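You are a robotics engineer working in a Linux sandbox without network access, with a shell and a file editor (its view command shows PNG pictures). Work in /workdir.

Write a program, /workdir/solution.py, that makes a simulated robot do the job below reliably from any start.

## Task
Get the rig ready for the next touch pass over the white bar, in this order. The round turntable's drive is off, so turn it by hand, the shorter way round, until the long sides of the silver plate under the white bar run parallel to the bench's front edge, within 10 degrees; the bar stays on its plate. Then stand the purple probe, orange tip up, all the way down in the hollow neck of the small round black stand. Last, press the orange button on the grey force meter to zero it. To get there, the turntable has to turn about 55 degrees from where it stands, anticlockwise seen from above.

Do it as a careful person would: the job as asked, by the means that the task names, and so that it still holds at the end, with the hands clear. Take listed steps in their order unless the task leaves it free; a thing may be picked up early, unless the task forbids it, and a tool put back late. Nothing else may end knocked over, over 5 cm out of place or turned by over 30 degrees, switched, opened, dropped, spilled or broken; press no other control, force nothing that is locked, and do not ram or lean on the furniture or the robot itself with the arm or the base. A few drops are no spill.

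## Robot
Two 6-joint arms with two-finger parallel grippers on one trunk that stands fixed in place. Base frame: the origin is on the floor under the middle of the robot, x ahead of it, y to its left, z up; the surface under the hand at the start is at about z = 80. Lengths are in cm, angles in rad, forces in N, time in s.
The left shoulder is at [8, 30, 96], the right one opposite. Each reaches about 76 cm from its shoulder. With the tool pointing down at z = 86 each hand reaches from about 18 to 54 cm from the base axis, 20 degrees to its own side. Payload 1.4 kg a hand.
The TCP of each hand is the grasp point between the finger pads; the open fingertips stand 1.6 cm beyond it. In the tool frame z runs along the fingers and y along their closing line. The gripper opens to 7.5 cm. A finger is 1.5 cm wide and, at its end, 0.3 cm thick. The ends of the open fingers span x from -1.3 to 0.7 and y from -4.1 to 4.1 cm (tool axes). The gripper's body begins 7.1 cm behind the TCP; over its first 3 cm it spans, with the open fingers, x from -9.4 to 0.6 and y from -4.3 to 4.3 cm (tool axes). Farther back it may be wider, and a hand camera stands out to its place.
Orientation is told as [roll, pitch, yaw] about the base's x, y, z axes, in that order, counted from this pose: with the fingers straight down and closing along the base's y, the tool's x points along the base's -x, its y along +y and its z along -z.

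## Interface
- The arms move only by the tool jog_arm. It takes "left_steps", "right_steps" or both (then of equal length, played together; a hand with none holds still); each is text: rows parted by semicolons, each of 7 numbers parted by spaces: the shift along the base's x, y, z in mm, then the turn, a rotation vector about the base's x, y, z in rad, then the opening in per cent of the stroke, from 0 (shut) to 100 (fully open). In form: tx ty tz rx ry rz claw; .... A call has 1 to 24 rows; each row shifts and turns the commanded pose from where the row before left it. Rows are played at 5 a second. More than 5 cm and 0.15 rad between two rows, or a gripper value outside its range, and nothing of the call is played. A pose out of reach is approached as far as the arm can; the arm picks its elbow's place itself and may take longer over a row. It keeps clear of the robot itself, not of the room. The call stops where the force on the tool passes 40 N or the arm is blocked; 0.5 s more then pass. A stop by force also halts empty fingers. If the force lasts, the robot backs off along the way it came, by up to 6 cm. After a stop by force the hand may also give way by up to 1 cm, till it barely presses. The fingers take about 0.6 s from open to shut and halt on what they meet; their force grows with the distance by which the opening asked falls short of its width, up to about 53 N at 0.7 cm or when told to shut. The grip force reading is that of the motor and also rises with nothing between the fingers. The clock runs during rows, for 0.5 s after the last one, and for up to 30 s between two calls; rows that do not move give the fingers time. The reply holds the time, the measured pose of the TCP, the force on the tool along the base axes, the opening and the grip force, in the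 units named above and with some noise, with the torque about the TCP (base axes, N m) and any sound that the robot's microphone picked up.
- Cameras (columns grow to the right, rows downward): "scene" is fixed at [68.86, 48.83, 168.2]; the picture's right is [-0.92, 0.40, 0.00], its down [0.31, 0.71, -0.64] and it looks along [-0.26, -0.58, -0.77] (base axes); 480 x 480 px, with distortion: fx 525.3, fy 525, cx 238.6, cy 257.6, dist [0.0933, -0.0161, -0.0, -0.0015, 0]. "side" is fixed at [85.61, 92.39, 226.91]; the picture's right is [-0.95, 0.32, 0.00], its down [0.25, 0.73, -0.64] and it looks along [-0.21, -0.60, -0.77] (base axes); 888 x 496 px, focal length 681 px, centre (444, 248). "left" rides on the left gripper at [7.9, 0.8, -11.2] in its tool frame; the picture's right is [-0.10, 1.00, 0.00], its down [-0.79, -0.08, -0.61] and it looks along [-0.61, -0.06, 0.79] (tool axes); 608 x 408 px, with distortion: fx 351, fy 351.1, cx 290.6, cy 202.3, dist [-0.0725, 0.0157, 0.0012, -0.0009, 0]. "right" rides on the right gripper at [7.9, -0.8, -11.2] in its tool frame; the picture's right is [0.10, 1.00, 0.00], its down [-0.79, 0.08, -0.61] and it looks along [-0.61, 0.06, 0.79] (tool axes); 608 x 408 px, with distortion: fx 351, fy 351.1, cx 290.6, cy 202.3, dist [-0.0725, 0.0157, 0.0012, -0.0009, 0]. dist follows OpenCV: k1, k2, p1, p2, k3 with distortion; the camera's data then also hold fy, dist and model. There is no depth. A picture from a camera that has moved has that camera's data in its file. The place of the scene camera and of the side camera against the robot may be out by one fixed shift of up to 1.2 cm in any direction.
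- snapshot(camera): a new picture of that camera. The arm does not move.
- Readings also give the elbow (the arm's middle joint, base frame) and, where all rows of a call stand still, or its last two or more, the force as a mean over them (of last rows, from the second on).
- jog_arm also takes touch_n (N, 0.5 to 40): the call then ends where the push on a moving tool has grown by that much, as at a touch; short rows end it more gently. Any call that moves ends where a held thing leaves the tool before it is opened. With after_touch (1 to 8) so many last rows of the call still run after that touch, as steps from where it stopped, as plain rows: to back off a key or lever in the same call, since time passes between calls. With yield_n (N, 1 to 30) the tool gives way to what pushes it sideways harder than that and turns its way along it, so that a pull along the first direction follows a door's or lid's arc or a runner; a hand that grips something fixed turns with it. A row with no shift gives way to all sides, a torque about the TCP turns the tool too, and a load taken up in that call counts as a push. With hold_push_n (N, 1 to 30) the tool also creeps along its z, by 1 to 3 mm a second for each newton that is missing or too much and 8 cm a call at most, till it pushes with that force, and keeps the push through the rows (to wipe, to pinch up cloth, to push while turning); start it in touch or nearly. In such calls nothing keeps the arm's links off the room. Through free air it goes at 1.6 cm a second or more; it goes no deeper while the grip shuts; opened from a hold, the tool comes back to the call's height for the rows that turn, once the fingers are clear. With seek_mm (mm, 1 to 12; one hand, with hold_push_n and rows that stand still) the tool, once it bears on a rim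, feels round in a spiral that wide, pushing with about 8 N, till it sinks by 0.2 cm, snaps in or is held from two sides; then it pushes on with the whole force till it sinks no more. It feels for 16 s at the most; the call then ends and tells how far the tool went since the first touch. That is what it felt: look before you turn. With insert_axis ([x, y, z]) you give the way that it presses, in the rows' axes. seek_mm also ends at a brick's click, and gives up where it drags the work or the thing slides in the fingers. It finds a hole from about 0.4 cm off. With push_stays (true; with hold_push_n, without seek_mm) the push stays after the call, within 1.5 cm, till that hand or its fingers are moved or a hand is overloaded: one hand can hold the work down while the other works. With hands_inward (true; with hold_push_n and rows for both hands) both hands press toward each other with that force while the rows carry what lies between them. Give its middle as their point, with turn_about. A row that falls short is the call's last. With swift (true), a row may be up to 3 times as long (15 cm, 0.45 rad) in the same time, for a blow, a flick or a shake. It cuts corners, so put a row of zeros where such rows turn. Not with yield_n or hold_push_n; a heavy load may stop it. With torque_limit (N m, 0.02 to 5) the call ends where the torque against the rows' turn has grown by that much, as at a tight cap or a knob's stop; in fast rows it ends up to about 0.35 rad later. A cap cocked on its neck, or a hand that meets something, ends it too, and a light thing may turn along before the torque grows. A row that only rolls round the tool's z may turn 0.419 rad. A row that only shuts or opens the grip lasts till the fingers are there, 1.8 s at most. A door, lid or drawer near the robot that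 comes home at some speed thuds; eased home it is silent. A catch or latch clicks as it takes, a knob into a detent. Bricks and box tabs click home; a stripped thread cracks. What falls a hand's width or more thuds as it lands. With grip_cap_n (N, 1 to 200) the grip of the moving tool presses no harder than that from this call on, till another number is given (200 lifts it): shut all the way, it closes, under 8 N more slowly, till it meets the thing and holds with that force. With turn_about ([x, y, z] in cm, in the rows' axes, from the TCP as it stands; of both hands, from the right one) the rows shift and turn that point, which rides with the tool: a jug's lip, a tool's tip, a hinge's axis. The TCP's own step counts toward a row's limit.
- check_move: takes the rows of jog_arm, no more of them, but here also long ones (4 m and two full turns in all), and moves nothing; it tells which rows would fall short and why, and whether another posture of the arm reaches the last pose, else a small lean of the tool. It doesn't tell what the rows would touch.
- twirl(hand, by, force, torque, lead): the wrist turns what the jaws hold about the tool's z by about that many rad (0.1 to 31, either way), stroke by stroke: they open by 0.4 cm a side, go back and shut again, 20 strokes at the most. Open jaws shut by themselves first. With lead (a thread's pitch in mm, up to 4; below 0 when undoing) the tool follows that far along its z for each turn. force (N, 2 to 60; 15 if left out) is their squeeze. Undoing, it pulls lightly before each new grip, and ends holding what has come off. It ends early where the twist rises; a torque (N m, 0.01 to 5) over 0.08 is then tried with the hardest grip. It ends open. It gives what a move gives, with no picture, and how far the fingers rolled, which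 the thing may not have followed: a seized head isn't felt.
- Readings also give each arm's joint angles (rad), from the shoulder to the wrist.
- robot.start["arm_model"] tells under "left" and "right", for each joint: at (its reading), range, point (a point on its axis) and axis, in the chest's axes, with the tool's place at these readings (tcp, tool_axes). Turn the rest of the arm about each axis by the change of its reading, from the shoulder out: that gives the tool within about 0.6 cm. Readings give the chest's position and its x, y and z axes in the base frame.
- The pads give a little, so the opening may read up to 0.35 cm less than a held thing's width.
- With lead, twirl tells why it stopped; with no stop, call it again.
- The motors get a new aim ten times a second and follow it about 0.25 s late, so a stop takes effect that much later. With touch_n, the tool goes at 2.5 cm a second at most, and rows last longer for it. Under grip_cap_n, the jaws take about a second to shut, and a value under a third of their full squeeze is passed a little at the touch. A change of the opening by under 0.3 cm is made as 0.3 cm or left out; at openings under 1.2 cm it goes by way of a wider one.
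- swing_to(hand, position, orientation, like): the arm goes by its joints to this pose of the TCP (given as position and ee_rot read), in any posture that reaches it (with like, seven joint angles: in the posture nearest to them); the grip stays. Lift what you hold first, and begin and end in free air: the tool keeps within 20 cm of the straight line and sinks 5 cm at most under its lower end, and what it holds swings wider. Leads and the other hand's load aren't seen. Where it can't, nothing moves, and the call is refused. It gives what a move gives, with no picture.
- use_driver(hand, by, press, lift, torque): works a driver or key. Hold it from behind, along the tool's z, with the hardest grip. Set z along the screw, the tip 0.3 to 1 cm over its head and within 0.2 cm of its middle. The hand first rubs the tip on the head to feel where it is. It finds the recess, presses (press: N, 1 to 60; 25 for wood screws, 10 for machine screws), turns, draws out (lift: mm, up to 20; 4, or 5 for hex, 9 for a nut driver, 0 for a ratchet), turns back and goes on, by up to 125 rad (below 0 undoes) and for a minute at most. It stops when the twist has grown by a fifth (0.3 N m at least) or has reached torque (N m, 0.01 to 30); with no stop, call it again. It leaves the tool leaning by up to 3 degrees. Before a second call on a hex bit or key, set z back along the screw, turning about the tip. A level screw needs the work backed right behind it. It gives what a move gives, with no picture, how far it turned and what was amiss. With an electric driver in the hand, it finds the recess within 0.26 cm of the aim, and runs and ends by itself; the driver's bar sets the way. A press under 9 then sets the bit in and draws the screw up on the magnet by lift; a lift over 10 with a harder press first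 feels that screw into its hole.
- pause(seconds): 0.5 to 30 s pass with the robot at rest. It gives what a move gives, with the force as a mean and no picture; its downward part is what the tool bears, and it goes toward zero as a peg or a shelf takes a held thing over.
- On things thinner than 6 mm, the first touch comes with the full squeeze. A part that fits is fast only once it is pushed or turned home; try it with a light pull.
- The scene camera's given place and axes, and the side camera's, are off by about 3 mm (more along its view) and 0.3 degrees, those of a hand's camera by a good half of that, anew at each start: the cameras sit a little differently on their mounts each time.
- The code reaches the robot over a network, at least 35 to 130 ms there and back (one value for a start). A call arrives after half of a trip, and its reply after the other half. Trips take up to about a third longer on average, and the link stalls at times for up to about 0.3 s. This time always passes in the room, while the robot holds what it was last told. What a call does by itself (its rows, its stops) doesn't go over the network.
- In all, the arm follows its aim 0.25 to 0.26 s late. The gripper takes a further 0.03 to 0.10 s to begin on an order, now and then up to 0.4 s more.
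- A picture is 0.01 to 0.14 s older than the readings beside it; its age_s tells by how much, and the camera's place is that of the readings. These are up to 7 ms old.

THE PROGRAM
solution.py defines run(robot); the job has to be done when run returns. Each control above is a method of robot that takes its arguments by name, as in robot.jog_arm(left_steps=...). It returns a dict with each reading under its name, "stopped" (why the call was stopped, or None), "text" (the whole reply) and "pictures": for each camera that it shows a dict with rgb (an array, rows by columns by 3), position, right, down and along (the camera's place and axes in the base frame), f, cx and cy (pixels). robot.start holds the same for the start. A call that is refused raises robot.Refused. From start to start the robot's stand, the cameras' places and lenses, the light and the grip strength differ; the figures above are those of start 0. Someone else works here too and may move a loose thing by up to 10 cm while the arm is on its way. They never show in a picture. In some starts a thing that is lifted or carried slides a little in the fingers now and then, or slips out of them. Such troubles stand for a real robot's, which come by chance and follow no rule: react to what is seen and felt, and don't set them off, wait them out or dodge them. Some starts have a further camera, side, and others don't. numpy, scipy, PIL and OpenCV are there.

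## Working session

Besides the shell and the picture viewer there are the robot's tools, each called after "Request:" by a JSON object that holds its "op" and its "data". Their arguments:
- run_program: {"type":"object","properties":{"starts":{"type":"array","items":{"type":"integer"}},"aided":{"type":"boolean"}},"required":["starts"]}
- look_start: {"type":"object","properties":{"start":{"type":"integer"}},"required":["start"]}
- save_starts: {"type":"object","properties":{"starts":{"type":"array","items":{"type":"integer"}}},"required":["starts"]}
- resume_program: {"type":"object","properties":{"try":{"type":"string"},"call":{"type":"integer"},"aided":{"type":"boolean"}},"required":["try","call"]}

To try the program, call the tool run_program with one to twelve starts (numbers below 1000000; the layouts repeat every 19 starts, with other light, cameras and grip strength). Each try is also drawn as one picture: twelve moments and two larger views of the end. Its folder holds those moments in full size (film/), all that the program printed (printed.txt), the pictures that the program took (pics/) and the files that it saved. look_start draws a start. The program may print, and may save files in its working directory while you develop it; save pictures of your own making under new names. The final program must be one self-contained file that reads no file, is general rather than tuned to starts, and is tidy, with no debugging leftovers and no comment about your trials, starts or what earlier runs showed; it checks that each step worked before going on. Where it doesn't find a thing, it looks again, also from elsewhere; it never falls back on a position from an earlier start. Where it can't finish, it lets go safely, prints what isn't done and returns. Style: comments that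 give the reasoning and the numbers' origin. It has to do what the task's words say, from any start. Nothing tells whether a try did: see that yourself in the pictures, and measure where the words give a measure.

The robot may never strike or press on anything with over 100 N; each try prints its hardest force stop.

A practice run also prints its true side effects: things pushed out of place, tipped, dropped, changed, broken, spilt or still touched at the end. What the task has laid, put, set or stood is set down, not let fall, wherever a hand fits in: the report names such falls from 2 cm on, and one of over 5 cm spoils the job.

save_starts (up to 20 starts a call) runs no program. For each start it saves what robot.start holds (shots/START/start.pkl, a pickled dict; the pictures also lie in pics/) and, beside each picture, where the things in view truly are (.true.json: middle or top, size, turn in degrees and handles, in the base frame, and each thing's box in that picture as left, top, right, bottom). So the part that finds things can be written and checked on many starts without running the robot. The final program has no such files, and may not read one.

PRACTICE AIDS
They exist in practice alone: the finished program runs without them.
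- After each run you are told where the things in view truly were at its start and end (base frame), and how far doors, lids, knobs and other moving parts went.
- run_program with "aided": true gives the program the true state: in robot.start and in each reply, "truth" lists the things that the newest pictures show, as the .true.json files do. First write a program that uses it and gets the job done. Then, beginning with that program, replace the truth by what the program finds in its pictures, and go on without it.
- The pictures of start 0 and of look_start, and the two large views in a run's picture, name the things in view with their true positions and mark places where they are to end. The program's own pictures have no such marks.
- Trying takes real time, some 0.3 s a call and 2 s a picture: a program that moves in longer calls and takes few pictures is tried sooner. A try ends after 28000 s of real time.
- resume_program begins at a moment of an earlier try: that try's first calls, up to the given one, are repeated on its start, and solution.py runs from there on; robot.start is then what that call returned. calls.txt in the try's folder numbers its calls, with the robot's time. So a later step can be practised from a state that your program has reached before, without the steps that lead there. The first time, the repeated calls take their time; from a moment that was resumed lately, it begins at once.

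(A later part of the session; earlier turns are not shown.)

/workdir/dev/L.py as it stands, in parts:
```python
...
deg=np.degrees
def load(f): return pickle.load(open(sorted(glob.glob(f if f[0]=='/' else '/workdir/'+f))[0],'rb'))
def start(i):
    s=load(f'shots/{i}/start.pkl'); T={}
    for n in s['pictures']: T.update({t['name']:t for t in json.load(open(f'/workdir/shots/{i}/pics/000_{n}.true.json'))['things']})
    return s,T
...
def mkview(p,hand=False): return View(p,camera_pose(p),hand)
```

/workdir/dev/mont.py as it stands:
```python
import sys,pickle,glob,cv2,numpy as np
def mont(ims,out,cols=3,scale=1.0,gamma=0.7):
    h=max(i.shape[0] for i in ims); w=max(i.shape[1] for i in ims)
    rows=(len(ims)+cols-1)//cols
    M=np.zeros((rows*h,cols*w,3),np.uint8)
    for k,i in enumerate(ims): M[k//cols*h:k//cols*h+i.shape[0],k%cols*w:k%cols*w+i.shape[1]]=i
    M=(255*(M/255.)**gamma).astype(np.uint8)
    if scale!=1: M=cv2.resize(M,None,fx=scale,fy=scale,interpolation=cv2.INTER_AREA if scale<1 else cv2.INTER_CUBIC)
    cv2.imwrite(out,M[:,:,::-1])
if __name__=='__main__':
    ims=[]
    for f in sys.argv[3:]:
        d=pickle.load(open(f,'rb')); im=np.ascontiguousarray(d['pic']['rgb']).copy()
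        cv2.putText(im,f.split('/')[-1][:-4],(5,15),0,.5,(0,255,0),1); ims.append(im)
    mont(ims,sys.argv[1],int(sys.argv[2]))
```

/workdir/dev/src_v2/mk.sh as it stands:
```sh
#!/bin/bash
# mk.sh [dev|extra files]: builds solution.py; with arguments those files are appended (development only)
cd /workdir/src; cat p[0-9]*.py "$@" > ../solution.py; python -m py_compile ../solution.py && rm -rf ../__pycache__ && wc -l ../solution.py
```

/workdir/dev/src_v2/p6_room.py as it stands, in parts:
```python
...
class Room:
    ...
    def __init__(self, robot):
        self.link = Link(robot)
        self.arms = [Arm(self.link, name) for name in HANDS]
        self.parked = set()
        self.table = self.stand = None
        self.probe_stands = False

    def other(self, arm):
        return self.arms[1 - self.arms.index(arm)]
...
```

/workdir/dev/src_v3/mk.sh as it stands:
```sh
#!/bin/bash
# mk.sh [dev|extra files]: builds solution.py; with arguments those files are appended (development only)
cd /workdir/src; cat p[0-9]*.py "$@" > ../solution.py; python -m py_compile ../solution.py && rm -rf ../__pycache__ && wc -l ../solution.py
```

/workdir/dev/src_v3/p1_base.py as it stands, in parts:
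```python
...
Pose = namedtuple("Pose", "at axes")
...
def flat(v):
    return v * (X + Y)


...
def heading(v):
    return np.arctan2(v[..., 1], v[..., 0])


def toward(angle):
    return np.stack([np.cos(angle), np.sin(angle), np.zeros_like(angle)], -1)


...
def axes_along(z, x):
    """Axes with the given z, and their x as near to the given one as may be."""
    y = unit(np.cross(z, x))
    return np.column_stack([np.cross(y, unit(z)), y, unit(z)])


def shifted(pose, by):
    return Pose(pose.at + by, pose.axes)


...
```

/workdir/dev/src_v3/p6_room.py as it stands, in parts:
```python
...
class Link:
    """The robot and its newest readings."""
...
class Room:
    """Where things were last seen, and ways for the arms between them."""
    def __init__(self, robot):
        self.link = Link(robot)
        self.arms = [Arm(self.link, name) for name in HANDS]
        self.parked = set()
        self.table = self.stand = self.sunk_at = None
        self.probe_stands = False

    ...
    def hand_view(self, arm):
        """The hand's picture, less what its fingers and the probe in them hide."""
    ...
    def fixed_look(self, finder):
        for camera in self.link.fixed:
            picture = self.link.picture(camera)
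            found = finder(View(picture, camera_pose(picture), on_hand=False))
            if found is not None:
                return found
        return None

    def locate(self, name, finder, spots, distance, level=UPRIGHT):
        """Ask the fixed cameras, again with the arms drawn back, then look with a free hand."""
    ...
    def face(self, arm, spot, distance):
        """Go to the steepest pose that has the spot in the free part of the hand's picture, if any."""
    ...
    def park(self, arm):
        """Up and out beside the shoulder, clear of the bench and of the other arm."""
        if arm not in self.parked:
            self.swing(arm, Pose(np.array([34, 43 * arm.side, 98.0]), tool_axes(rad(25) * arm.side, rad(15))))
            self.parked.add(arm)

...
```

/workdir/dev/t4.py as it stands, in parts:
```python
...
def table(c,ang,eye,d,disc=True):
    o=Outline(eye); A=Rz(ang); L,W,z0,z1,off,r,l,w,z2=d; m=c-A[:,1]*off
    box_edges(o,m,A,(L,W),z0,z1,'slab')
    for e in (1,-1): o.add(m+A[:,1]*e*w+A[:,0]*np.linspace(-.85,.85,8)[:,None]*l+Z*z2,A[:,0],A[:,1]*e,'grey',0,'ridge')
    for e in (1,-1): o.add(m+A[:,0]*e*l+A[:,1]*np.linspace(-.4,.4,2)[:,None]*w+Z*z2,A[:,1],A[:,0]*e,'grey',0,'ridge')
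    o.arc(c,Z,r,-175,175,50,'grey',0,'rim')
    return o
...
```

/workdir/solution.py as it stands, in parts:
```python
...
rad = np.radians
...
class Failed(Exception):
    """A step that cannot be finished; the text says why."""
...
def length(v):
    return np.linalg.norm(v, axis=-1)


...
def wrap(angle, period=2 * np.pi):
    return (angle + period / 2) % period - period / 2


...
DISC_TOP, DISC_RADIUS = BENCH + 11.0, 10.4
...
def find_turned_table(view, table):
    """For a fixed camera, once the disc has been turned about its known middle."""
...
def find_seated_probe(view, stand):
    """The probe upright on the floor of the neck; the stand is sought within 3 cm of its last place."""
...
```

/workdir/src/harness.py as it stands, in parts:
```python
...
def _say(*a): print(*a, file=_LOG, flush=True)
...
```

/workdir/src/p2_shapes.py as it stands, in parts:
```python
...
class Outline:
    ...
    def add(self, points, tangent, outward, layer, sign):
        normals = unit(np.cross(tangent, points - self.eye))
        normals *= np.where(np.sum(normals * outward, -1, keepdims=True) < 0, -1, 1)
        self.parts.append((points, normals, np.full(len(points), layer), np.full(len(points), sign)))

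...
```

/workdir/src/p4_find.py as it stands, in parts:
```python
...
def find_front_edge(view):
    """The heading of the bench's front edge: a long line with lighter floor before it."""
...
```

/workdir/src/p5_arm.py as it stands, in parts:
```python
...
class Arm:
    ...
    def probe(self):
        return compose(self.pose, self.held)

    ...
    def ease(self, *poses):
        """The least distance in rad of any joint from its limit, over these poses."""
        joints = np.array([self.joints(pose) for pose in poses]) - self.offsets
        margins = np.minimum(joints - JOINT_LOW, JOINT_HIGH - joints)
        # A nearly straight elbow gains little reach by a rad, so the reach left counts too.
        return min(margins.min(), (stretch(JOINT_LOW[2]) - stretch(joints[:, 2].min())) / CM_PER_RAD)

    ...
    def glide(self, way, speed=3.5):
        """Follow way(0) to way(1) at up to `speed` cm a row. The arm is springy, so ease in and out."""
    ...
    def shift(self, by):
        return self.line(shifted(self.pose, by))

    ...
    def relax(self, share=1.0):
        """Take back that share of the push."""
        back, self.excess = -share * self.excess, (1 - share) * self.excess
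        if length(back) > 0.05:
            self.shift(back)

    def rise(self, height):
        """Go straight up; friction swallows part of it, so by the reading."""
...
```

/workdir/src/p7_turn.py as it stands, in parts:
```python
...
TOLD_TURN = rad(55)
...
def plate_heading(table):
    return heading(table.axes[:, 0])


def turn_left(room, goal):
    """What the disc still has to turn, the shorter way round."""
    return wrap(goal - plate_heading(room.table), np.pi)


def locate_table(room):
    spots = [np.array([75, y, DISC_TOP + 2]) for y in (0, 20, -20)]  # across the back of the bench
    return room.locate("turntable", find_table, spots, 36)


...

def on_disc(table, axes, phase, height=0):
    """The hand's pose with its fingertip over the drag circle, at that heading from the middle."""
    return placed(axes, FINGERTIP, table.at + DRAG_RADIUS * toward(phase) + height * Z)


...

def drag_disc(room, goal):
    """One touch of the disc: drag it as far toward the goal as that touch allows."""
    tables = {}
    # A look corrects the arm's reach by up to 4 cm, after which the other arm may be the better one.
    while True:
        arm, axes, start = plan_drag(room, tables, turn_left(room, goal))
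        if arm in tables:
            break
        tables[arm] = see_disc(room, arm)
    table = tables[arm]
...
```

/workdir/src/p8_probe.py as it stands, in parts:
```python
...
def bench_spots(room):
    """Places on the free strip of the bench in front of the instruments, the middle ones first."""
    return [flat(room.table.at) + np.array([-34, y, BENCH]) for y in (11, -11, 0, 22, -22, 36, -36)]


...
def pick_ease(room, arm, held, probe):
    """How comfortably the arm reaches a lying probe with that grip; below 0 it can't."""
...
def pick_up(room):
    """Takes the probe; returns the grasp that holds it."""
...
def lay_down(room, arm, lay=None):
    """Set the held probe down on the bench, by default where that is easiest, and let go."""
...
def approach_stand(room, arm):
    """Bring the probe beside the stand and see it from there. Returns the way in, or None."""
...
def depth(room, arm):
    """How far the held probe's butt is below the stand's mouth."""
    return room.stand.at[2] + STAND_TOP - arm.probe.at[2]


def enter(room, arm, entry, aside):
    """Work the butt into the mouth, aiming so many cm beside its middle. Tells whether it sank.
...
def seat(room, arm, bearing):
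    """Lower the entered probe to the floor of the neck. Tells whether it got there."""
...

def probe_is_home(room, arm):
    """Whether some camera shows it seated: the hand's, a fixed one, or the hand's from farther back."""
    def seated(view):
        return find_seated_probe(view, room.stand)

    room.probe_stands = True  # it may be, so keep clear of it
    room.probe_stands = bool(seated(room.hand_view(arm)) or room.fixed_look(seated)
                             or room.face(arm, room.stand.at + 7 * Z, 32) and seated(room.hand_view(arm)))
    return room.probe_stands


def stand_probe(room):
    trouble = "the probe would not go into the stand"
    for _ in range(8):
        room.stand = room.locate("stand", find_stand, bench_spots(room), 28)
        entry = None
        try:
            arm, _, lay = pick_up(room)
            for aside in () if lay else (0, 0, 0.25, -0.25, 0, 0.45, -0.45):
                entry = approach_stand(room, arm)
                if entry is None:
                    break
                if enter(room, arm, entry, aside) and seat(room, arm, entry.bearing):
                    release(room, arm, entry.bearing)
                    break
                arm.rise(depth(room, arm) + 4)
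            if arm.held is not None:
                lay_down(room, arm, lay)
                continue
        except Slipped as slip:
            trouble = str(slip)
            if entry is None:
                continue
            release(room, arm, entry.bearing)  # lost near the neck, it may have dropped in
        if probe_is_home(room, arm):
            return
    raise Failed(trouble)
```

```bash
cd /workdir/dev; cat > u22.py <<'EOF'
import pickle,glob,sys,numpy as np
for d in sorted(sum([glob.glob('/workdir/runs/%s*'%r) for r in sys.argv[1].split(',')],[])):
    first={};mv={}
    for f in sorted(glob.glob(d+'/s*.pkl')):
        for t in pickle.load(open(f,'rb'))['read'].get('truth') or []:
            if 'centre' not in t: continue
            c=np.array(t['centre']); first.setdefault(t['name'],c)
            if np.abs(c-first[t['name']]).max()>1.5 and t['name'] not in ('touch probe','rubber tip','white bar','force plate'): mv.setdefault(t['name'],f[-14:])
    if mv: print(d,mv)
print(sorted(first))
EOF
python u22.py 024,025,028,031 | cut -c1-900; for s in 18 19 22; do grep -B2 -A1 "left the tool" ../runs/031_start$s/log.txt | cut -c1-150; done
```

```text
/workdir/runs/025_start14 {'probe stand': '/s059_left.pkl'}
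['100 g test weight', '20 g test weight', '200 g test weight', '50 g test weight', 'angle dial', 'clear button', 'drive switch', 'force meter cord', 'force plate', 'go button', 'home button', 'log button', 'meter switch', 'minus jog button', 'plus jog button', 'probe stand', 'rubber tip', 'speed dial', 'stop knob', 'sweep button', 'tare button', 'thin bar', 'touch probe', 'turntable', 'unit dial', 'weight block', 'white bar']
 45 t71 r pick_up.grip         n4  d[0. 0. 0.] -> [37.77 14.86 82.04] w1.4 butt [44.9 14.7 80.8] tilt 90 dir 180 st [45.0, -5.0]
 46 t72 r rise.relax           n1  d[0.05 0.1  0.38] -> [37.84 15.01 82.06] w1.4 butt [45.  14.7 80.8] tilt 90 dir 179 st [45.0, -5.0]
 47 t73 r pick_up.rise         n4  d[0.   0.   3.98] -> [37.58 14.78 84.31] w0.0 butt [44.6 14.6 80.8] tilt 90 dir 179 st [45.0, -5.0] STOP stopped in
    find_stand 048_scene: [44.66 -5.71 79.97] z[0. 0. 1.] x0.0 [66/72 31/72] 2.2s
 47 t81 r pick_up.grip         n4  d[0. 0. 0.] -> [42.35 10.79 82.18] w1.4 butt [50.  10.5 80.8] tilt 90 dir -179 st [50.0, -10.0]
 48 t82 r rise.relax           n1  d[0.04 0.04 0.46] -> [42.36 10.78 82.21] w1.4 butt [50.  10.5 80.8] tilt 90 dir -179 st [50.0, -10.0]
 49 t83 r pick_up.rise         n4  d[0.   0.   3.97] -> [42.1  10.39 84.71] w0.0 butt [49.4  9.6 80.8] tilt 90 dir -179 st [50.0, -10.0] STOP stopped 
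    find_stand 050_scene: None [30/72 28/72] 4.1s
 46 t74 r pick_up.grip         n4  d[0. 0. 0.] -> [37.97 14.32 81.92] w1.5 butt [45.  14.4 80.8] tilt 90 dir 179 st [45.0, -5.0]
 47 t74 r rise.relax           n1  d[0.07 0.18 0.39] -> [38.03 14.49 81.93] w1.5 butt [45.  14.7 80.8] tilt 90 dir 180 st [45.0, -5.0]
 48 t76 r pick_up.rise         n4  d[0.   0.   3.99] -> [37.8  14.34 84.16] w0.0 butt [44.8 14.5 80.8] tilt 90 dir 179 st [45.0, -5.0] STOP stopped in
    find_stand 049_scene: [45.63 -5.95 80.18] z[ 0. -0.  1.] x0.0 [64/72 32/72] 1.9s
```

```bash
cd /workdir
cat > src/x/e10.py <<'EOF'
def run(robot):
    rng = np.random.default_rng(int(robot.start['left_position'][1] * 100 + robot.start['right_position'][0] * 1000))
    room = Room(robot); room.table = locate_table(room); room.stand = room.locate("stand", find_stand, bench_spots(room), 28)
    mid = room.stand.at + np.array([-7, 20, .8]); mid[2] = 80.8
    for k in range(6):
        try:
            arm, _, lay = pick_up(room)
            while True:
                entry = approach_stand(room, arm)
                if enter(room, arm, entry, 0) and seat(room, arm, entry.bearing): break
                arm.rise(depth(room, arm) + 4)
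            arm.relax(1); arm.shift(.6 * Z)
            while True:
                mv = rng.uniform(6, 9) * toward(rng.uniform(0, 2 * np.pi)); p = arm.pose
                if arm.ease(shifted(p, mv), shifted(p, mv + 8 * Z)) > .03 and (room.stand.at + mv)[0] > room.table.at[0] - 39: break
            arm.glide(lambda s: shifted(p, s * mv), .5); room.stand = shifted(room.stand, flat(arm.probe.at - room.stand.at)); arm.rise(9)
            best = None
            for _ in range(400):
                al = toward(rng.uniform(0, 2 * np.pi)); m = mid + rng.uniform(3, 10) * toward(rng.uniform(0, 2 * np.pi))
                l = Pose(m - 7 * al, axes_along(al, -Z))
                if min(l.at[0], (m + 7 * al)[0]) > room.table.at[0] - 44 and pick_ease(room, arm, arm.held, l) > .05 and (best is None or al[0] > best.axes[0, 2]) and _ < 60 + 340 * (best is None): best = l
            lay_down(room, arm, best); break
        except Slipped: pass
    room.park(arm); room.stand = room.sunk_at = None
    for a in room.arms: a.offsets[:] = 0; a.base = a.told_base
    _say('RESULT set up', mv, best.at, np.degrees(heading(best.axes[:, 2])))
    real, done = room.locate, set()
    def stale(name, *a):
        r = real(name, *a)
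        if name not in done: done.add(name); r = shifted(r, rng.uniform(5, 9) * toward(rng.uniform(np.pi / 2, 3 * np.pi / 2))); _say('RESULT stale', name, r.at)
        return r
    room.locate = stale
    try: stand_probe(room); print('ok')
    except Failed as e: print('FAILED', e)
    for a in room.arms: room.park(a)
EOF
src/mk.sh harness.py x/e10.py
```

```text
1541 ../solution.py
```

Request:
{"op": "run_program", "data": {"starts": [26,27,28,29], "aided": true}}

```text
start 26: the program ran to its end; ended at 237 s after 192 calls; force stops 0; side effects: probe stand was pushed out of place; picture: runs/032_start26/film.png
truly, at the start (base frame, cm): turntable middle [75.2, 4.7, 90.9], turned to 35.0 degrees (shut 0.0, open 90.0); touch probe middle [38.6, 15.0, 80.8], turned -90.0 degrees; probe stand well top [45.0, -5.0, 80.8], turned -90.0 degrees; tare button middle [62.5, -26.3, 85.2], slid to -0.0 (shut 0.0, open 0.4); rubber tip middle [32.1, 15.0, 80.8], turned -90.0 degrees; log button middle [58.7, -28.5, 85.2], slid to -0.0 (shut 0.0, open 0.4); plus jog button middle [59.2, 32.3, 85.6], slid to -0.0 (shut 0.0, open 0.4); minus jog button middle [59.2, 36.3, 85.6], slid to -0.0 (shut 0.0, open 0.4); unit dial middle [61.3, -35.3, 85.7], turned to -40.0 degrees (shut -40.0, open 40.0); sweep button middle [59.2, 40.7, 85.6], slid to -0.0 (shut 0.0, open 0.4); clear button middle [62.5, -30.7, 85.2], slid to -0.0 (shut 0.0, open 0.4); meter switch middle [61.3, -21.7, 85.7], turned to 60.0 degrees (shut 0.0, open 60.0); home button middle [59.2, 44.7, 85.6], slid to -0.0 (shut 0.0, open 0.4); stop knob middle [64.3, 29.9, 87.9], slid to 0.0 (shut 0.0, open 0.8); 20 g test weight middle [59.0, -46.3, 81.9], turned -90.0 degrees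; probe stand middle [45.0, -5.0, 82.7], turned -90.0 degrees
truly, at the end (base frame, cm): turntable middle [75.2, 4.7, 90.9], turned to 35.0 degrees (shut 0.0, open 90.0); touch probe middle [50.8, -2.4, 87.2], turned 48.0 degrees; probe stand well top [50.7, -2.4, 80.8], turned -79.0 degrees; tare button middle [62.5, -26.3, 85.2], slid to -0.0 (shut 0.0, open 0.4); home button middle [59.2, 44.7, 85.6], slid to -0.0 (shut 0.0, open 0.4); sweep button middle [59.2, 40.7, 85.6], slid to -0.0 (shut 0.0, open 0.4); go button middle [59.2, 48.7, 85.6], slid to -0.0 (shut 0.0, open 0.4); minus jog button middle [59.2, 36.3, 85.6], slid to -0.0 (shut 0.0, open 0.4); plus jog button middle [59.2, 32.3, 85.6], slid to -0.0 (shut 0.0, open 0.4); 20 g test weight middle [59.0, -46.3, 81.9], turned -90.0 degrees; 50 g test weight middle [59.0, -49.1, 82.2], turned -90.0 degrees; unit dial middle [61.3, -35.3, 85.7], turned to -40.0 degrees (shut -40.0, open 40.0); log button middle [58.7, -28.5, 85.2], slid to -0.0 (shut 0.0, open 0.4); 100 g test weight middle [59.0, -52.5, 82.6], turned -90.0 degrees; speed dial middle [63.9, 42.3, 86.1], turned to 40.0 degrees (shut -40.0, open 40.0); weight block middle [59.0, -51.9, 80.8], turned -90.0 degrees
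truly, parts that move: turntable turns from 0 (shut) to 90 (open) degrees: 35 at the start, 35 to 35 on the way, 35 at the end; tare button slides from 0 (shut) to 4 (open) mm: -0 at the start, -0 to -0 on the way, -0 at the end; log button slides from 0 (shut) to 4 (open) mm: -0 at the start, -0 to -0 on the way, -0 at the end; plus jog button slides from 0 (shut) to 4 (open) mm: -0 at the start, -0 to -0 on the way, -0 at the end; minus jog button slides from 0 (shut) to 4 (open) mm: -0 at the start, -0 to -0 on the way, -0 at the end; unit dial turns from -40 (shut) to 40 (open) degrees: -40 at the start, -40 to -40 on the way, -40 at the end; sweep button slides from 0 (shut) to 4 (open) mm: -0 at the start, -0 to -0 on the way, -0 at the end; clear button slides from 0 (shut) to 4 (open) mm: -0 at the start, -0 to -0 on the way, -0 at the end
ok

start 27: the program ran to its end; ended at 188 s after 135 calls; force stops 0; side effects: probe stand was pushed out of place; picture: runs/032_start27/film.png
truly, at the start (base frame, cm): turntable middle [80.2, -0.3, 90.9], turned to 35.0 degrees (shut 0.0, open 90.0); touch probe middle [43.6, 10.0, 80.8], turned -90.0 degrees; probe stand well top [50.0, -10.0, 80.8], turned -90.0 degrees; tare button middle [67.5, -31.3, 85.2], slid to -0.0 (shut 0.0, open 0.4); rubber tip middle [37.1, 10.0, 80.8], turned -90.0 degrees; probe stand middle [50.0, -10.0, 82.7], turned -90.0 degrees; log button middle [63.7, -33.5, 85.2], slid to -0.0 (shut 0.0, open 0.4); minus jog button middle [64.2, 31.3, 85.6], slid to -0.0 (shut 0.0, open 0.4); plus jog button middle [64.2, 27.3, 85.6], slid to -0.0 (shut 0.0, open 0.4); sweep button middle [64.2, 35.7, 85.6], slid to -0.0 (shut 0.0, open 0.4); home button middle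 [64.2, 39.7, 85.6], slid to -0.0 (shut 0.0, open 0.4); meter switch middle [66.3, -26.7, 85.7], turned to 60.0 degrees (shut 0.0, open 60.0); go button middle [64.2, 43.7, 85.6], slid to -0.0 (shut 0.0, open 0.4); clear button middle [67.5, -35.7, 85.2], slid to -0.0 (shut 0.0, open 0.4); unit dial middle [66.3, -40.3, 85.7], turned to -40.0 degrees (shut -40.0, open 40.0); stop knob middle [69.3, 24.9, 87.9], slid to 0.0 (shut 0.0, open 0.8)
truly, at the end (base frame, cm): turntable middle [80.2, -0.3, 90.9], turned to 35.0 degrees (shut 0.0, open 90.0); touch probe middle [51.9, -19.2, 87.2], turned 22.0 degrees; probe stand well top [51.9, -19.2, 80.8], turned -95.0 degrees; tare button middle [67.5, -31.3, 85.2], slid to -0.0 (shut 0.0, open 0.4); rubber tip middle [51.9, -19.2, 93.7], turned 22.0 degrees; go button middle [64.2, 43.7, 85.6], slid to -0.0 (shut 0.0, open 0.4); home button middle [64.2, 39.7, 85.6], slid to -0.0 (shut 0.0, open 0.4); sweep button middle [64.2, 35.7, 85.6], slid to -0.0 (shut 0.0, open 0.4); minus jog button middle [64.2, 31.3, 85.6], slid to -0.0 (shut 0.0, open 0.4); log button middle [63.7, -33.5, 85.2], slid to -0.0 (shut 0.0, open 0.4); probe stand middle [51.9, -19.2, 82.7], turned -95.0 degrees; unit dial middle [66.3, -40.3, 85.7], turned to -40.0 degrees (shut -40.0, open 40.0); plus jog button middle [64.2, 27.3, 85.6], slid to -0.0 (shut 0.0, open 0.4); 20 g test weight middle [64.0, -51.3, 81.9], turned -90.0 degrees; 50 g test weight middle [64.0, -54.1, 82.2], turned -90.0 degrees; drive switch middle [68.9, 43.3, 86.1], turned to 0.0 degrees (shut 0.0, open 60.0)
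truly, parts that move: turntable turns from 0 (shut) to 90 (open) degrees: 35 at the start, 35 to 35 on the way, 35 at the end; tare button slides from 0 (shut) to 4 (open) mm: -0 at the start, -0 to -0 on the way, -0 at the end; log button slides from 0 (shut) to 4 (open) mm: -0 at the start, -0 to -0 on the way, -0 at the end; minus jog button slides from 0 (shut) to 4 (open) mm: -0 at the start, -0 to -0 on the way, -0 at the end; plus jog button slides from 0 (shut) to 4 (open) mm: -0 at the start, -0 to -0 on the way, -0 at the end; sweep button slides from 0 (shut) to 4 (open) mm: -0 at the start, -0 to -0 on the way, -0 at the end; home button slides from 0 (shut) to 4 (open) mm: -0 at the start, -0 to -0 on the way, -0 at the end; meter switch turns from 0 (shut) to 60 (open) degrees: 60 at the start, 60 to 60 on the way, 60 at the end
ok

start 28: the program ran to its end; ended at 178 s after 134 calls; force stops 0; side effects: probe stand was pushed out of place; picture: runs/032_start28/film.png
truly, at the start (base frame, cm): turntable middle [75.2, 9.7, 90.9], turned to 35.0 degrees (shut 0.0, open 90.0); touch probe middle [38.6, 20.0, 80.8], turned -90.0 degrees; probe stand well top [45.0, 0.0, 80.8], turned -90.0 degrees; tare button middle [62.5, -21.3, 85.2], slid to -0.0 (shut 0.0, open 0.4); rubber tip middle [32.1, 20.0, 80.8], turned -90.0 degrees; log button middle [58.7, -23.5, 85.2], slid to -0.0 (shut 0.0, open 0.4); plus jog button middle [59.2, 37.3, 85.6], slid to -0.0 (shut 0.0, open 0.4); unit dial middle [61.3, -30.3, 85.7], turned to -40.0 degrees (shut -40.0, open 40.0); minus jog button middle [59.2, 41.3, 85.6], slid to -0.0 (shut 0.0, open 0.4); 20 g test weight middle [59.0, -41.3, 81.9], turned -90.0 degrees; clear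 button middle [62.5, -25.7, 85.2], slid to -0.0 (shut 0.0, open 0.4); 50 g test weight middle [59.0, -44.1, 82.2], turned -90.0 degrees; stop knob middle [64.3, 34.9, 87.9], slid to 0.0 (shut 0.0, open 0.8); sweep button middle [59.2, 45.7, 85.6], slid to -0.0 (shut 0.0, open 0.4); meter switch middle [61.3, -16.7, 85.7], turned to 60.0 degrees (shut 0.0, open 60.0); weight block middle [59.0, -46.9, 80.8], turned -90.0 degrees
truly, at the end (base frame, cm): turntable middle [75.2, 9.7, 90.9], turned to 35.0 degrees (shut 0.0, open 90.0); touch probe middle [47.1, 8.2, 87.2], turned 122.0 degrees; probe stand well top [47.1, 8.2, 80.8], turned -98.0 degrees; tare button middle [62.5, -21.3, 85.2], slid to -0.0 (shut 0.0, open 0.4); minus jog button middle [59.2, 41.3, 85.6], slid to -0.0 (shut 0.0, open 0.4); sweep button middle [59.2, 45.7, 85.6], slid to -0.0 (shut 0.0, open 0.4); plus jog button middle [59.2, 37.3, 85.6], slid to -0.0 (shut 0.0, open 0.4); 50 g test weight middle [59.0, -44.1, 82.2], turned -90.0 degrees; home button middle [59.2, 49.7, 85.6], slid to -0.0 (shut 0.0, open 0.4); 20 g test weight middle [59.0, -41.3, 81.9], turned -90.0 degrees; 100 g test weight middle [59.0, -47.5, 82.6], turned -90.0 degrees; 200 g test weight middle [59.0, -51.5, 83.1], turned -90.0 degrees; weight block middle [59.0, -46.9, 80.8], turned -90.0 degrees; go button middle [59.2, 53.7, 85.6], slid to -0.0 (shut 0.0, open 0.4); unit dial middle [61.3, -30.3, 85.7], turned to -40.0 degrees (shut -40.0, open 40.0); speed dial middle [63.9, 47.3, 86.1], turned to 40.0 degrees (shut -40.0, open 40.0)
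truly, parts that move: turntable turns from 0 (shut) to 90 (open) degrees: 35 at the start, 35 to 35 on the way, 35 at the end; tare button slides from 0 (shut) to 4 (open) mm: -0 at the start, -0 to -0 on the way, -0 at the end; log button slides from 0 (shut) to 4 (open) mm: -0 at the start, -0 to -0 on the way, -0 at the end; plus jog button slides from 0 (shut) to 4 (open) mm: -0 at the start, -0 to -0 on the way, -0 at the end; unit dial turns from -40 (shut) to 40 (open) degrees: -40 at the start, -40 to -40 on the way, -40 at the end; minus jog button slides from 0 (shut) to 4 (open) mm: -0 at the start, -0 to -0 on the way, -0 at the end; clear button slides from 0 (shut) to 4 (open) mm: -0 at the start, -0 to -0 on the way, -0 at the end; stop knob slides from 0 (shut) to 8 (open) mm: 0 at the start, 0 to 0 on the way, 0 at the end
ok

start 29: the program ran to its end; ended at 171 s after 133 calls; force stops 0; side effects: probe stand was pushed out of place; picture: runs/032_start29/film.png
truly, at the start (base frame, cm): turntable middle [80.2, 4.7, 90.9], turned to 35.0 degrees (shut 0.0, open 90.0); touch probe middle [43.6, 15.0, 80.8], turned -90.0 degrees; probe stand well top [50.0, -5.0, 80.8], turned -90.0 degrees; tare button middle [67.5, -26.3, 85.2], slid to -0.0 (shut 0.0, open 0.4); rubber tip middle [37.1, 15.0, 80.8], turned -90.0 degrees; log button middle [63.7, -28.5, 85.2], slid to -0.0 (shut 0.0, open 0.4); plus jog button middle [64.2, 32.3, 85.6], slid to -0.0 (shut 0.0, open 0.4); minus jog button middle [64.2, 36.3, 85.6], slid to -0.0 (shut 0.0, open 0.4); sweep button middle [64.2, 40.7, 85.6], slid to -0.0 (shut 0.0, open 0.4); unit dial middle [66.3, -35.3, 85.7], turned to -40.0 degrees (shut -40.0, open 40.0);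 meter switch middle [66.3, -21.7, 85.7], turned to 60.0 degrees (shut 0.0, open 60.0); probe stand middle [50.0, -5.0, 82.7], turned -90.0 degrees; clear button middle [67.5, -30.7, 85.2], slid to -0.0 (shut 0.0, open 0.4); home button middle [64.2, 44.7, 85.6], slid to -0.0 (shut 0.0, open 0.4); stop knob middle [69.3, 29.9, 87.9], slid to 0.0 (shut 0.0, open 0.8); 20 g test weight middle [64.0, -46.3, 81.9], turned -90.0 degrees
truly, at the end (base frame, cm): turntable middle [80.2, 4.7, 90.9], turned to 35.0 degrees (shut 0.0, open 90.0); touch probe middle [46.4, 1.4, 87.2], turned 133.0 degrees; probe stand well top [46.4, 1.4, 80.8], turned -91.0 degrees; tare button middle [67.5, -26.3, 85.2], slid to -0.0 (shut 0.0, open 0.4); home button middle [64.2, 44.7, 85.6], slid to -0.0 (shut 0.0, open 0.4); sweep button middle [64.2, 40.7, 85.6], slid to -0.0 (shut 0.0, open 0.4); go button middle [64.2, 48.7, 85.6], slid to -0.0 (shut 0.0, open 0.4); minus jog button middle [64.2, 36.3, 85.6], slid to -0.0 (shut 0.0, open 0.4); 20 g test weight middle [64.0, -46.3, 81.9], turned -90.0 degrees; 50 g test weight middle [64.0, -49.1, 82.2], turned -90.0 degrees; plus jog button middle [64.2, 32.3, 85.6], slid to -0.0 (shut 0.0, open 0.4); 100 g test weight middle [64.0, -52.5, 82.6], turned -90.0 degrees; log button middle [63.7, -28.5, 85.2], slid to -0.0 (shut 0.0, open 0.4); unit dial middle [66.3, -35.3, 85.7], turned to -40.0 degrees (shut -40.0, open 40.0); weight block middle [64.0, -51.9, 80.8], turned -90.0 degrees; 200 g test weight middle [64.0, -56.5, 83.1], turned -90.0 degrees
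truly, parts that move: turntable turns from 0 (shut) to 90 (open) degrees: 35 at the start, 35 to 35 on the way, 35 at the end; tare button slides from 0 (shut) to 4 (open) mm: -0 at the start, -0 to -0 on the way, -0 at the end; log button slides from 0 (shut) to 4 (open) mm: -0 at the start, -0 to -0 on the way, -0 at the end; plus jog button slides from 0 (shut) to 4 (open) mm: -0 at the start, -0 to -0 on the way, -0 at the end; minus jog button slides from 0 (shut) to 4 (open) mm: -0 at the start, -0 to -0 on the way, -0 at the end; sweep button slides from 0 (shut) to 4 (open) mm: -0 at the start, -0 to -0 on the way, -0 at the end; unit dial turns from -40 (shut) to 40 (open) degrees: -40 at the start, -40 to -40 on the way, -40 at the end; meter switch turns from 0 (shut) to 60 (open) degrees: 60 at the start, 60 to 60 on the way, 60 at the end
ok
```

```bash
cd /workdir; for s in 26 27 28 29; do echo == $s; (grep -B7 "RESULT set" runs/032_start$s/log.txt | grep -E "lay_down.grip|RESULT"; sed -n '/RESULT set/,$p' runs/032_start$s/log.txt | grep -E "RESULT st|find_(lying|stand|mouth|neck|seated)|STOP|grip .*w1\.|lay_down.grip") | sed 's/  */ /g; s/ z\[[^]]*\] x[-0-9.]*//; s/d\[0. 0. 0.\]//' | cut -c1-125 | head -24; done
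```

```text
== 26
 96 t121 r lay_down.grip n4  -> [36.38 10.73 82.19] w4.0 butt [33.46 17.47 80.8 ] tilt 90 dir -67 st [51.5, -0.6]
RESULT set up [6.55 5.87 0. ] [33.12 17.48 80.8 ] -66.85291671747264
 find_stand 102_scene: [51.74 -0.31 80.02] [65/72 38/72] 1.4s
RESULT stale stand [47.03 -5.7 80.02]
 find_lying_probe 102_scene: [33.57 17.67 80.64] [54/61] 0.0s
RESULT stale probe [28.1 21.28 80.64]
 find_lying_probe 106_right: [33.22 18.2 80.45] [37/49 37/45] 0.2s
 find_lying_probe 106_right: [31.25 18.85 82.37] [41/55 40/55] 0.3s
 find_lying_probe 106_right: [30.07 19.34 83.37] [41/55 41/55] 0.1s
 find_lying_probe 109_right: [31.04 18.27 84.09] [61/61 61/61] 0.1s
 find_lying_probe 109_right: [33.29 17.83 81.47] [61/61 61/61] 0.1s
 find_lying_probe 112_right: [33.35 17.81 81.26] [61/61 61/61] 0.1s
 find_lying_probe 115_right: [33.11 17.93 81.46] [60/61 60/61] 0.1s
123 t158 r pick_up.grip n4  -> [36.46 10.98 82.19] w1.5 butt [33.52 17.46 80.8 ] tilt 90 dir -66 st [51.5, -0.6]
 find_stand 129_right: [51.73 -0.44 80.46] [206/216 206/216] 1.7s
 find_stand 131_right: [51.32 -0.35 80.29] [172/216 172/216] 1.9s
 find_mouth 135_right: [51.46 -0.57 79.96] [24/24 14/40] 0.2s
 find_neck 154_right: None [12/13 12/15] 0.0s
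 find_stand 159_right: [50.88 -1.58 80.41] [135/172 135/172] 1.9s
 find_mouth 162_right: [50.87 -1.69 80.29] [28/28 17/35] 0.1s
 find_neck 178_right: [50.38 -2.22 79.93] [25/25 24/24] 0.1s
 find_seated_probe 188_right: [50.5 -1.94 81.44] [50/52] stand [50.58 -2.1 80.33] 156/195 0.2s
== 27
 71 t100 r lay_down.grip n4  -> [40.67 7.6 81.88] w4.0 butt [39.32 14.95 80.8 ] tilt 90 dir -83 st [52.1, -19.7]
RESULT set up [ 1.61 -8.26 0. ] [39.71 14.94 80.8 ] -85.73345488197015
 find_stand 076_scene: [ 52.76 -21.08 79.97] [61/72 29/72] 1.7s
RESULT stale stand [ 46.76 -20.22 79.97]
 find_lying_probe 076_scene: [39.49 13.98 80.77] [54/61] 0.0s
RESULT stale probe [32.07 12.36 80.77]
 find_lying_probe 079_right: [39.15 15.79 82.22] [52/52 52/52] 0.2s
 find_lying_probe 079_right: [40.04 15.14 80.86] [51/51 51/51] 0.2s
 find_lying_probe 082_right: [40.41 14.98 80.75] [61/61 61/61] 0.2s
 find_lying_probe 084_right: [40.23 14.99 80.85] [59/61 59/61] 0.2s
 93 t133 r pick_up.grip n4  -> [40.7 7.43 81.59] w1.4 butt [39.22 14.95 80.8 ] tilt 90 dir -83 st [52.1, -19.7]
 find_stand 099_right: [ 52.59 -20.47 80.12] [195/216 195/216] 1.6s
 find_stand 101_right: [ 52.57 -20.41 80.04] [195/216 193/216] 1.5s
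 find_mouth 103_right: [ 52.54 -20.07 79.88] [35/40 34/39] 0.1s
 find_neck 121_right: [ 52.51 -19.97 79.5 ] [28/28 0/26] 0.0s
 find_seated_probe 131_right: [ 52.21 -19.26 81.3 ] [51/52] stand [ 52.27 -19.41 80.2 ] 157/216 0.2s
== 28
 65 t86 l lay_down.grip n4  -> [42.27 16.8 81.61] w4.0 butt [41.2 9.41 80.8 ] tilt 90 dir 87 st [48.2, 8.6]
RESULT set up [2.85 7.67 0. ] [41.05 9.39 80.8 ] 86.33727873001608
 find_stand 069_scene: None [34/72 27/72] 1.5s
 find_stand 070_side: [47.35 9.24 79.95] [59/72 32/72] 1.8s
RESULT stale stand [43.76 5.29 79.95]
 find_lying_probe 069_scene: None [] 0.0s
 find_lying_probe 070_side: [40.25 10.49 80.61] [55/61] 0.0s
RESULT stale probe [35.55 14.24 80.61]
 find_lying_probe 073_left: [40.66 8.82 80.67] [36/36 36/36] 0.1s
 find_lying_probe 076_left: [41.01 9.35 81.21] [61/61 61/61] 0.1s
 find_lying_probe 079_left: [40.97 9.13 81.4 ] [60/61 60/61] 0.1s
 88 t120 l pick_up.grip n4  -> [41.99 16.73 81.78] w1.5 butt [41.6 9.41 80.8 ] tilt 90 dir 87 st [48.2, 8.6]
 find_stand 096_left: [47.84 7.79 80.45] [136/216 136/216] 1.5s
 find_stand 098_left: [47.94 8.42 80.17] [157/216 157/216] 1.5s
 find_mouth 102_left: None [24/43 13/27] 0.2s
 find_neck 120_left: [46.98 8.15 80.15] [25/27 0/23] 0.1s
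 find_seated_probe 130_left: [46.8 7.98 81.15] [44/52] stand [46.81 8.03 80.29] 166/216 0.2s
== 29
 65 t84 l lay_down.grip n4  -> [39.67 5.47 81.62] w4.0 butt [37.42 -1.9 80.8 ] tilt 90 dir 76 st [47.1, 1.3]
RESULT set up [-3.34 6.27 0. ] [37.28 -1.3 80.8 ] 76.23761593318481
 find_stand 070_scene: [46.04 0.89 80.22] [62/72 37/72] 1.4s
RESULT stale stand [42.76 -2.92 80.22]
 find_lying_probe 070_scene: [35.92 -2.54 80.78] [60/61] 0.0s
RESULT stale probe [34.21 5.26 80.78]
 find_lying_probe 074_left: [37.63 -2.25 80.82] [30/31 29/30] 0.1s
 find_lying_probe 077_left: [37.68 -1.85 81.08] [61/61 60/61] 0.1s
 find_lying_probe 080_left: [37.58 -2.07 81.14] [60/61 60/61] 0.2s
 88 t116 l pick_up.grip n4  -> [39.48 5.33 81.74] w1.5 butt [37.62 -2. 80.8 ] tilt 90 dir 76 st [47.1, 1.3]
 find_stand 096_left: [47.42 1.23 80.6 ] [151/216 151/216] 1.6s
 find_stand 098_left: [47.62 1.85 80.2 ] [172/216 172/216] 1.5s
 find_mouth 101_left: [47.42 1.69 79.98] [40/40 17/31] 0.2s
 find_neck 119_left: [47.06 1.53 79.68] [29/29 4/29] 0.0s
 find_seated_probe 129_left: [46.47 1.25 81.53] [46/49] stand [46.79 1.47 80.64] 179/216 0.1s
```

```bash
cd /workdir
python - <<'EOF'
def sub(p,a,b,n=1):
    s=open(p).read(); assert s.count(a)==n,(p,a,s.count(a)); open(p,'w').write(s.replace(a,b))
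def between(p,a,b,new):
    s=open(p).read(); i=s.index(a); j=s.index(b,i) if b else len(s); open(p,'w').write(s[:i]+new+s[j:])
p='src/p7_turn.py'
between(p,'def turn_left(','def on_disc','''def turn_left(room):
    """What the disc still has to turn, the shorter way round."""
    return wrap(room.front - plate_heading(room.table), np.pi)


def locate_table(room):
    spots = [np.array([75, y, DISC_TOP + 2]) for y in (0, 20, -20)]  # across the back of the bench
    return room.locate("turntable", find_table, spots, 36)


def measure_table(room):
    """Look at the plate anew; returns how far it is from parallel."""
    room.table = room.fixed_look(lambda view: find_turned_table(view, room.table)) or locate_table(room)
    return abs(turn_left(room))


def turn_table(room):
    room.table = locate_table(room)
    room.stand = room.fixed_look(find_stand)  # if in view, to keep the arm off it
    # "About 55 degrees" is good to 3. A line farther off than that is a leg of the bench, not its edge.
    room.front = plate_heading(room.table) + TOLD_TURN
    edge = room.fixed_look(find_front_edge)
    if edge is not None and abs(wrap(edge - room.front, np.pi)) < rad(3):
        room.front = edge
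    # Of the 10 degrees allowed, 3 are kept for the measuring; the first strokes aim closer still.
    for enough in rad([4, 5, 6, 7, 7, 7]):
        drag_disc(room)
        if measure_table(room) < enough:
            return
    raise Failed(f"the plate is still {np.degrees(abs(turn_left(room))):.0f} degrees off")


''')
sub(p,'def drag_disc(room, goal):','def drag_disc(room):')
sub(p,'turn_left(room, goal)','turn_left(room)',2)
sub(p,'drag it as far toward the goal as','drag it as near to parallel as')
p='src/p6_room.py'
sub(p,'''        self.table = self.stand = self.sunk_at = None
''','''        self.table = self.stand = None
        self.front = None  # the heading of the bench's front edge
        self.sunk_at = None  # where the probe's butt last sank below the stand's mouth
''')
p='src/p8_probe.py'
between(p,'def probe_is_home','def stand_probe','''def probe_is_home(room, arm):
    """Whether some camera shows it seated: the hand's, a fixed one, or the hand's from farther back."""
    def seated(view):
        return find_seated_probe(view, room.stand)

    return bool(seated(room.hand_view(arm)) or room.fixed_look(seated)
                or room.face(arm, room.stand.at + 7 * Z, 32) and seated(room.hand_view(arm)))


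''')
sub(p,'''        if probe_is_home(room, arm):
            return
''','''        if probe_is_home(room, arm):
            return
        room.probe_stands = False
''')
between('src/p9_run.py','def run(robot)',None,'''def confirm(room):
    """The later steps passed close by the work of the earlier ones, so look at it once more."""
    for arm in room.arms:
        room.park(arm)
    if measure_table(room) > rad(10):
        raise Failed("the plate is no longer parallel to the front edge")
    if not probe_is_home(room, min(room.arms, key=lambda arm: length(room.stand.at - arm.base))):
        raise Failed("the probe is no longer seen in its stand")


STEPS = [("turn the turntable", turn_table), ("stand the probe", stand_probe),
         ("zero the meter", zero_meter), ("confirm that all still holds", confirm)]


def run(robot):
    room = Room(robot)
    for index, (_, step) in enumerate(STEPS):
        try:
            step(room)
        except Exception as reason:  # whatever it is, the hands still have to let go and draw back
            # The steps have to come in order, so the later ones stay undone too.
            print(f"Not done: {', '.join(name for name, _ in STEPS[index:])} ({reason}).")
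            break
    else:
        print("Done: plate parallel to the front edge, probe in its stand, meter zeroed.")
    for arm in room.arms:
        try:
            if arm.held is not None:
                lay_down(room, arm)
            room.park(arm)
        except (Failed, robot.Refused) as reason:
            print(f"The {arm.name} hand could not be drawn back ({reason}).")
''')
EOF
src/mk.sh; python -m pyflakes solution.py; cat dev/u2.py; ls shots | tr '\n' ' '
```

```text
1459 ../solution.py
from L import *
which=sys.argv[1]
f,shape,key={'table':(table_match,table_shape,lambda T:T['turntable']['pivot']),'stand':(stand_match,stand_shape,lambda T:np.array(T['turntable']['pivot'])+[-30,-10,-11]),
 'probe':(lying_probe_match,probe_shape,lambda T:np.array(T['touch probe']['centre'])+6.4*X),'button':(button_match,button_shape,lambda T:T['tare button']['handles'][0])}[which]
ims=[]
for i in range(19):
    s,T=start(i); line='%2d '%i
    for n in ('scene','side'):
        v=View(s['pictures'][n]); t=time.time(); m=f(v); t=time.time()-t; p=np.array(key(T))
        if m is None: line+='%-50s'%'none'; ims.append(draw(v,shape,Pose(p,np.eye(3)),150,dots=False)); continue
        ang=heading(m.pose.axes[:,2 if which=='probe' else 0])
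        line+='%-50s'%('%s %s %.1f %.1fs'%(ms(m),np.round(m.pose.at-p,1),deg(ang),t)); 
        ims.append(draw(v,shape,m.pose if length(m.pose.at-p)<3 else Pose(p,np.eye(3)),150,text='%d %s'%(i,n),dots=False))
    print(line)
mont(ims,'/workdir/v/a.png',10,gamma=.7)
0 1 10 11 12 13 14 15 16 17 18 2 3 4 5 6 7 8 9 
python3.13: No module named pyflakes
```

Request:
{"op": "save_starts", "data": {"starts": [100,101,102,103,104,105,106,107,108,109,110,111,112,113,114,115,116,117,118,119]}}

```text
shots/100: start.pkl, pics/000_scene.true.json, pics/000_right.true.json, pics/000_left.true.json, pics/000_side.true.json
shots/101: start.pkl, pics/000_scene.true.json, pics/000_right.true.json, pics/000_left.true.json, pics/000_side.true.json
shots/102: start.pkl, pics/000_scene.true.json, pics/000_right.true.json, pics/000_left.true.json, pics/000_side.true.json
shots/103: start.pkl, pics/000_scene.true.json, pics/000_right.true.json, pics/000_left.true.json, pics/000_side.true.json
shots/104: start.pkl, pics/000_scene.true.json, pics/000_right.true.json, pics/000_left.true.json, pics/000_side.true.json
shots/105: start.pkl, pics/000_scene.true.json, pics/000_right.true.json, pics/000_left.true.json, pics/000_side.true.json
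shots/106: start.pkl, pics/000_scene.true.json, pics/000_right.true.json, pics/000_left.true.json, pics/000_side.true.json
shots/107: start.pkl, pics/000_scene.true.json, pics/000_right.true.json, pics/000_left.true.json, pics/000_side.true.json
shots/108: start.pkl, pics/000_scene.true.json, pics/000_right.true.json, pics/000_left.true.json, pics/000_side.true.json
shots/109: start.pkl, pics/000_scene.true.json, pics/000_right.true.json, pics/000_left.true.json, pics/000_side.true.json
shots/110: start.pkl, pics/000_scene.true.json, pics/000_right.true.json, pics/000_left.true.json, pics/000_side.true.json
shots/111: start.pkl, pics/000_scene.true.json, pics/000_right.true.json, pics/000_left.true.json, pics/000_side.true.json
shots/112: start.pkl, pics/000_scene.true.json, pics/000_right.true.json, pics/000_left.true.json, pics/000_side.true.json
shots/113: start.pkl, pics/000_scene.true.json, pics/000_right.true.json, pics/000_left.true.json, pics/000_side.true.json
shots/114: start.pkl, pics/000_scene.true.json, pics/000_right.true.json, pics/000_left.true.json, pics/000_side.true.json
shots/115: start.pkl, pics/000_scene.true.json, pics/000_right.true.json, pics/000_left.true.json, pics/000_side.true.json
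shots/116: start.pkl, pics/000_scene.true.json, pics/000_right.true.json, pics/000_left.true.json, pics/000_side.true.json
shots/117: start.pkl, pics/000_scene.true.json, pics/000_right.true.json, pics/000_left.true.json, pics/000_side.true.json
shots/118: start.pkl, pics/000_scene.true.json, pics/000_right.true.json, pics/000_left.true.json, pics/000_side.true.json
shots/119: start.pkl, pics/000_scene.true.json, pics/000_right.true.json, pics/000_left.true.json, pics/000_side.true.json
```

Request:
{"op": "save_starts", "data": {"starts": [120,121,122,123,124,125,126,127,128,129,130,131,132,133,134,135,136,137,138,139]}}

```text
shots/120: start.pkl, pics/000_scene.true.json, pics/000_right.true.json, pics/000_left.true.json, pics/000_side.true.json
shots/121: start.pkl, pics/000_scene.true.json, pics/000_right.true.json, pics/000_left.true.json, pics/000_side.true.json
shots/122: start.pkl, pics/000_scene.true.json, pics/000_right.true.json, pics/000_left.true.json, pics/000_side.true.json
shots/123: start.pkl, pics/000_scene.true.json, pics/000_right.true.json, pics/000_left.true.json, pics/000_side.true.json
shots/124: start.pkl, pics/000_scene.true.json, pics/000_right.true.json, pics/000_left.true.json, pics/000_side.true.json
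shots/125: start.pkl, pics/000_scene.true.json, pics/000_right.true.json, pics/000_left.true.json, pics/000_side.true.json
shots/126: start.pkl, pics/000_scene.true.json, pics/000_right.true.json, pics/000_left.true.json, pics/000_side.true.json
shots/127: start.pkl, pics/000_scene.true.json, pics/000_right.true.json, pics/000_left.true.json, pics/000_side.true.json
shots/128: start.pkl, pics/000_scene.true.json, pics/000_right.true.json, pics/000_left.true.json, pics/000_side.true.json
shots/129: start.pkl, pics/000_scene.true.json, pics/000_right.true.json, pics/000_left.true.json, pics/000_side.true.json
shots/130: start.pkl, pics/000_scene.true.json, pics/000_right.true.json, pics/000_left.true.json, pics/000_side.true.json
shots/131: start.pkl, pics/000_scene.true.json, pics/000_right.true.json, pics/000_left.true.json, pics/000_side.true.json
shots/132: start.pkl, pics/000_scene.true.json, pics/000_right.true.json, pics/000_left.true.json, pics/000_side.true.json
shots/133: start.pkl, pics/000_scene.true.json, pics/000_right.true.json, pics/000_left.true.json, pics/000_side.true.json
shots/134: start.pkl, pics/000_scene.true.json, pics/000_right.true.json, pics/000_left.true.json, pics/000_side.true.json
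shots/135: start.pkl, pics/000_scene.true.json, pics/000_right.true.json, pics/000_left.true.json, pics/000_side.true.json
shots/136: start.pkl, pics/000_scene.true.json, pics/000_right.true.json, pics/000_left.true.json, pics/000_side.true.json
shots/137: start.pkl, pics/000_scene.true.json, pics/000_right.true.json, pics/000_left.true.json, pics/000_side.true.json
shots/138: start.pkl, pics/000_scene.true.json, pics/000_right.true.json, pics/000_left.true.json, pics/000_side.true.json
shots/139: start.pkl, pics/000_scene.true.json, pics/000_right.true.json, pics/000_left.true.json, pics/000_side.true.json
```

```bash
cd /workdir/dev; cat > u2.py <<'EOF'
from L import *
import os
from multiprocessing import Pool
def case(i):
    s,T=start(i); out=[]
    piv=np.array(T['turntable']['pivot']); o=piv-[80,0,91]
    for n in ('scene','side'):
        if n not in s['pictures']: continue
        v=mkview(s['pictures'][n]); r={}
        for k,f,p in (('table',find_table,piv),('stand',find_stand,o+[50,-10,80]),('probe',find_lying_probe,o+[50,10,80.8]),('button',find_button,o+[67.5,-31.3,85.6])):
            m=f(v); r[k]=None if m is None else (length(m.at-p), deg(wrap(heading(m.axes[:,0])-rad(35))) if k=='table' else 0)
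        e=find_front_edge(v); r['edge']=None if e is None else deg(e)-90
        out.append((i,n,r))
    return out
if __name__=='__main__':
    a,b=map(int,sys.argv[1:3])
    with Pool(2) as p: res=sum(p.map(case,range(a,b)),[])
    for k in ('table','stand','probe','button'):
        ok=[r[k] for i,n,r in res if r[k]]
        print(k,'found %d/%d'%(len(ok),len(res)),'max err %.1f'%max(x[0] for x in ok if x[0]<3),'WRONG',[(i,n,round(r[k][0])) for i,n,r in res if r[k] and r[k][0]>=3],'none in any',[i for i in range(a,b) if not any(r[k] for j,n,r in res if j==i)])
    print('angle',np.percentile([r['table'][1] for i,n,r in res if r['table']],[0,10,50,90,100]))
    print('edge',sorted(round(r['edge'],1) for i,n,r in res if r['edge'] is not None and abs(r['edge'])>1.1),sum(r['edge'] is None for i,n,r in res))
EOF
time python u2.py 100 140 | sed 's/np.float64//g'
```

```text
table found 78/80 max err 1.5 WRONG [] none in any []
stand found 71/80 max err 2.1 WRONG [] none in any []
probe found 62/80 max err 2.1 WRONG [] none in any []
button found 75/80 max err 2.4 WRONG [] none in any []
angle [-1.43 -0.22  0.04  0.5   1.39]
edge [(-2.0), (-1.5), (1.5), (5.5), (9.5)] 0
real	2m36.615s
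user	4m34.433s
sys	0m30.317s
```

```bash
cd /workdir/dev; sed -i "s/'none in any',\[i for i in range(a,b) if not any(r\[k\] for j,n,r in res if j==i)\]/'none in scene',[i for i,n,r in res if n=='scene' and not r[k]]/; s/for n in ('scene','side'):/for n in ('scene',):/" u2.py; python u2.py 100 140 | sed 's/np.float64//g'; python - <<'EOF'
import pickle,glob
print([ (f.split('/')[-2]) for f in glob.glob('/workdir/shots/*/start.pkl') if 'side' not in pickle.load(open(f,'rb'))['pictures']])
EOF
```

```text
table found 39/40 max err 1.5 WRONG [] none in scene [100]
stand found 35/40 max err 2.1 WRONG [] none in scene [104, 106, 128, 132, 134]
probe found 29/40 max err 2.1 WRONG [] none in scene [102, 105, 106, 117, 120, 121, 124, 127, 130, 136, 139]
button found 39/40 max err 2.4 WRONG [] none in scene [131]
angle [-0.84 -0.19  0.04  0.52  1.02]
edge [(-2.0), (-1.5), (1.5), (5.5), (9.5)] 0
[]
```

```bash
cd /workdir
cat > src/x/noside.py <<'EOF'
_linit = Link.__init__
def _linit2(self, robot): _linit(self, robot); self.fixed = ['scene']
Link.__init__ = _linit2
EOF
src/mk.sh harness.py x/noside.py
```

```text
1528 ../solution.py
```

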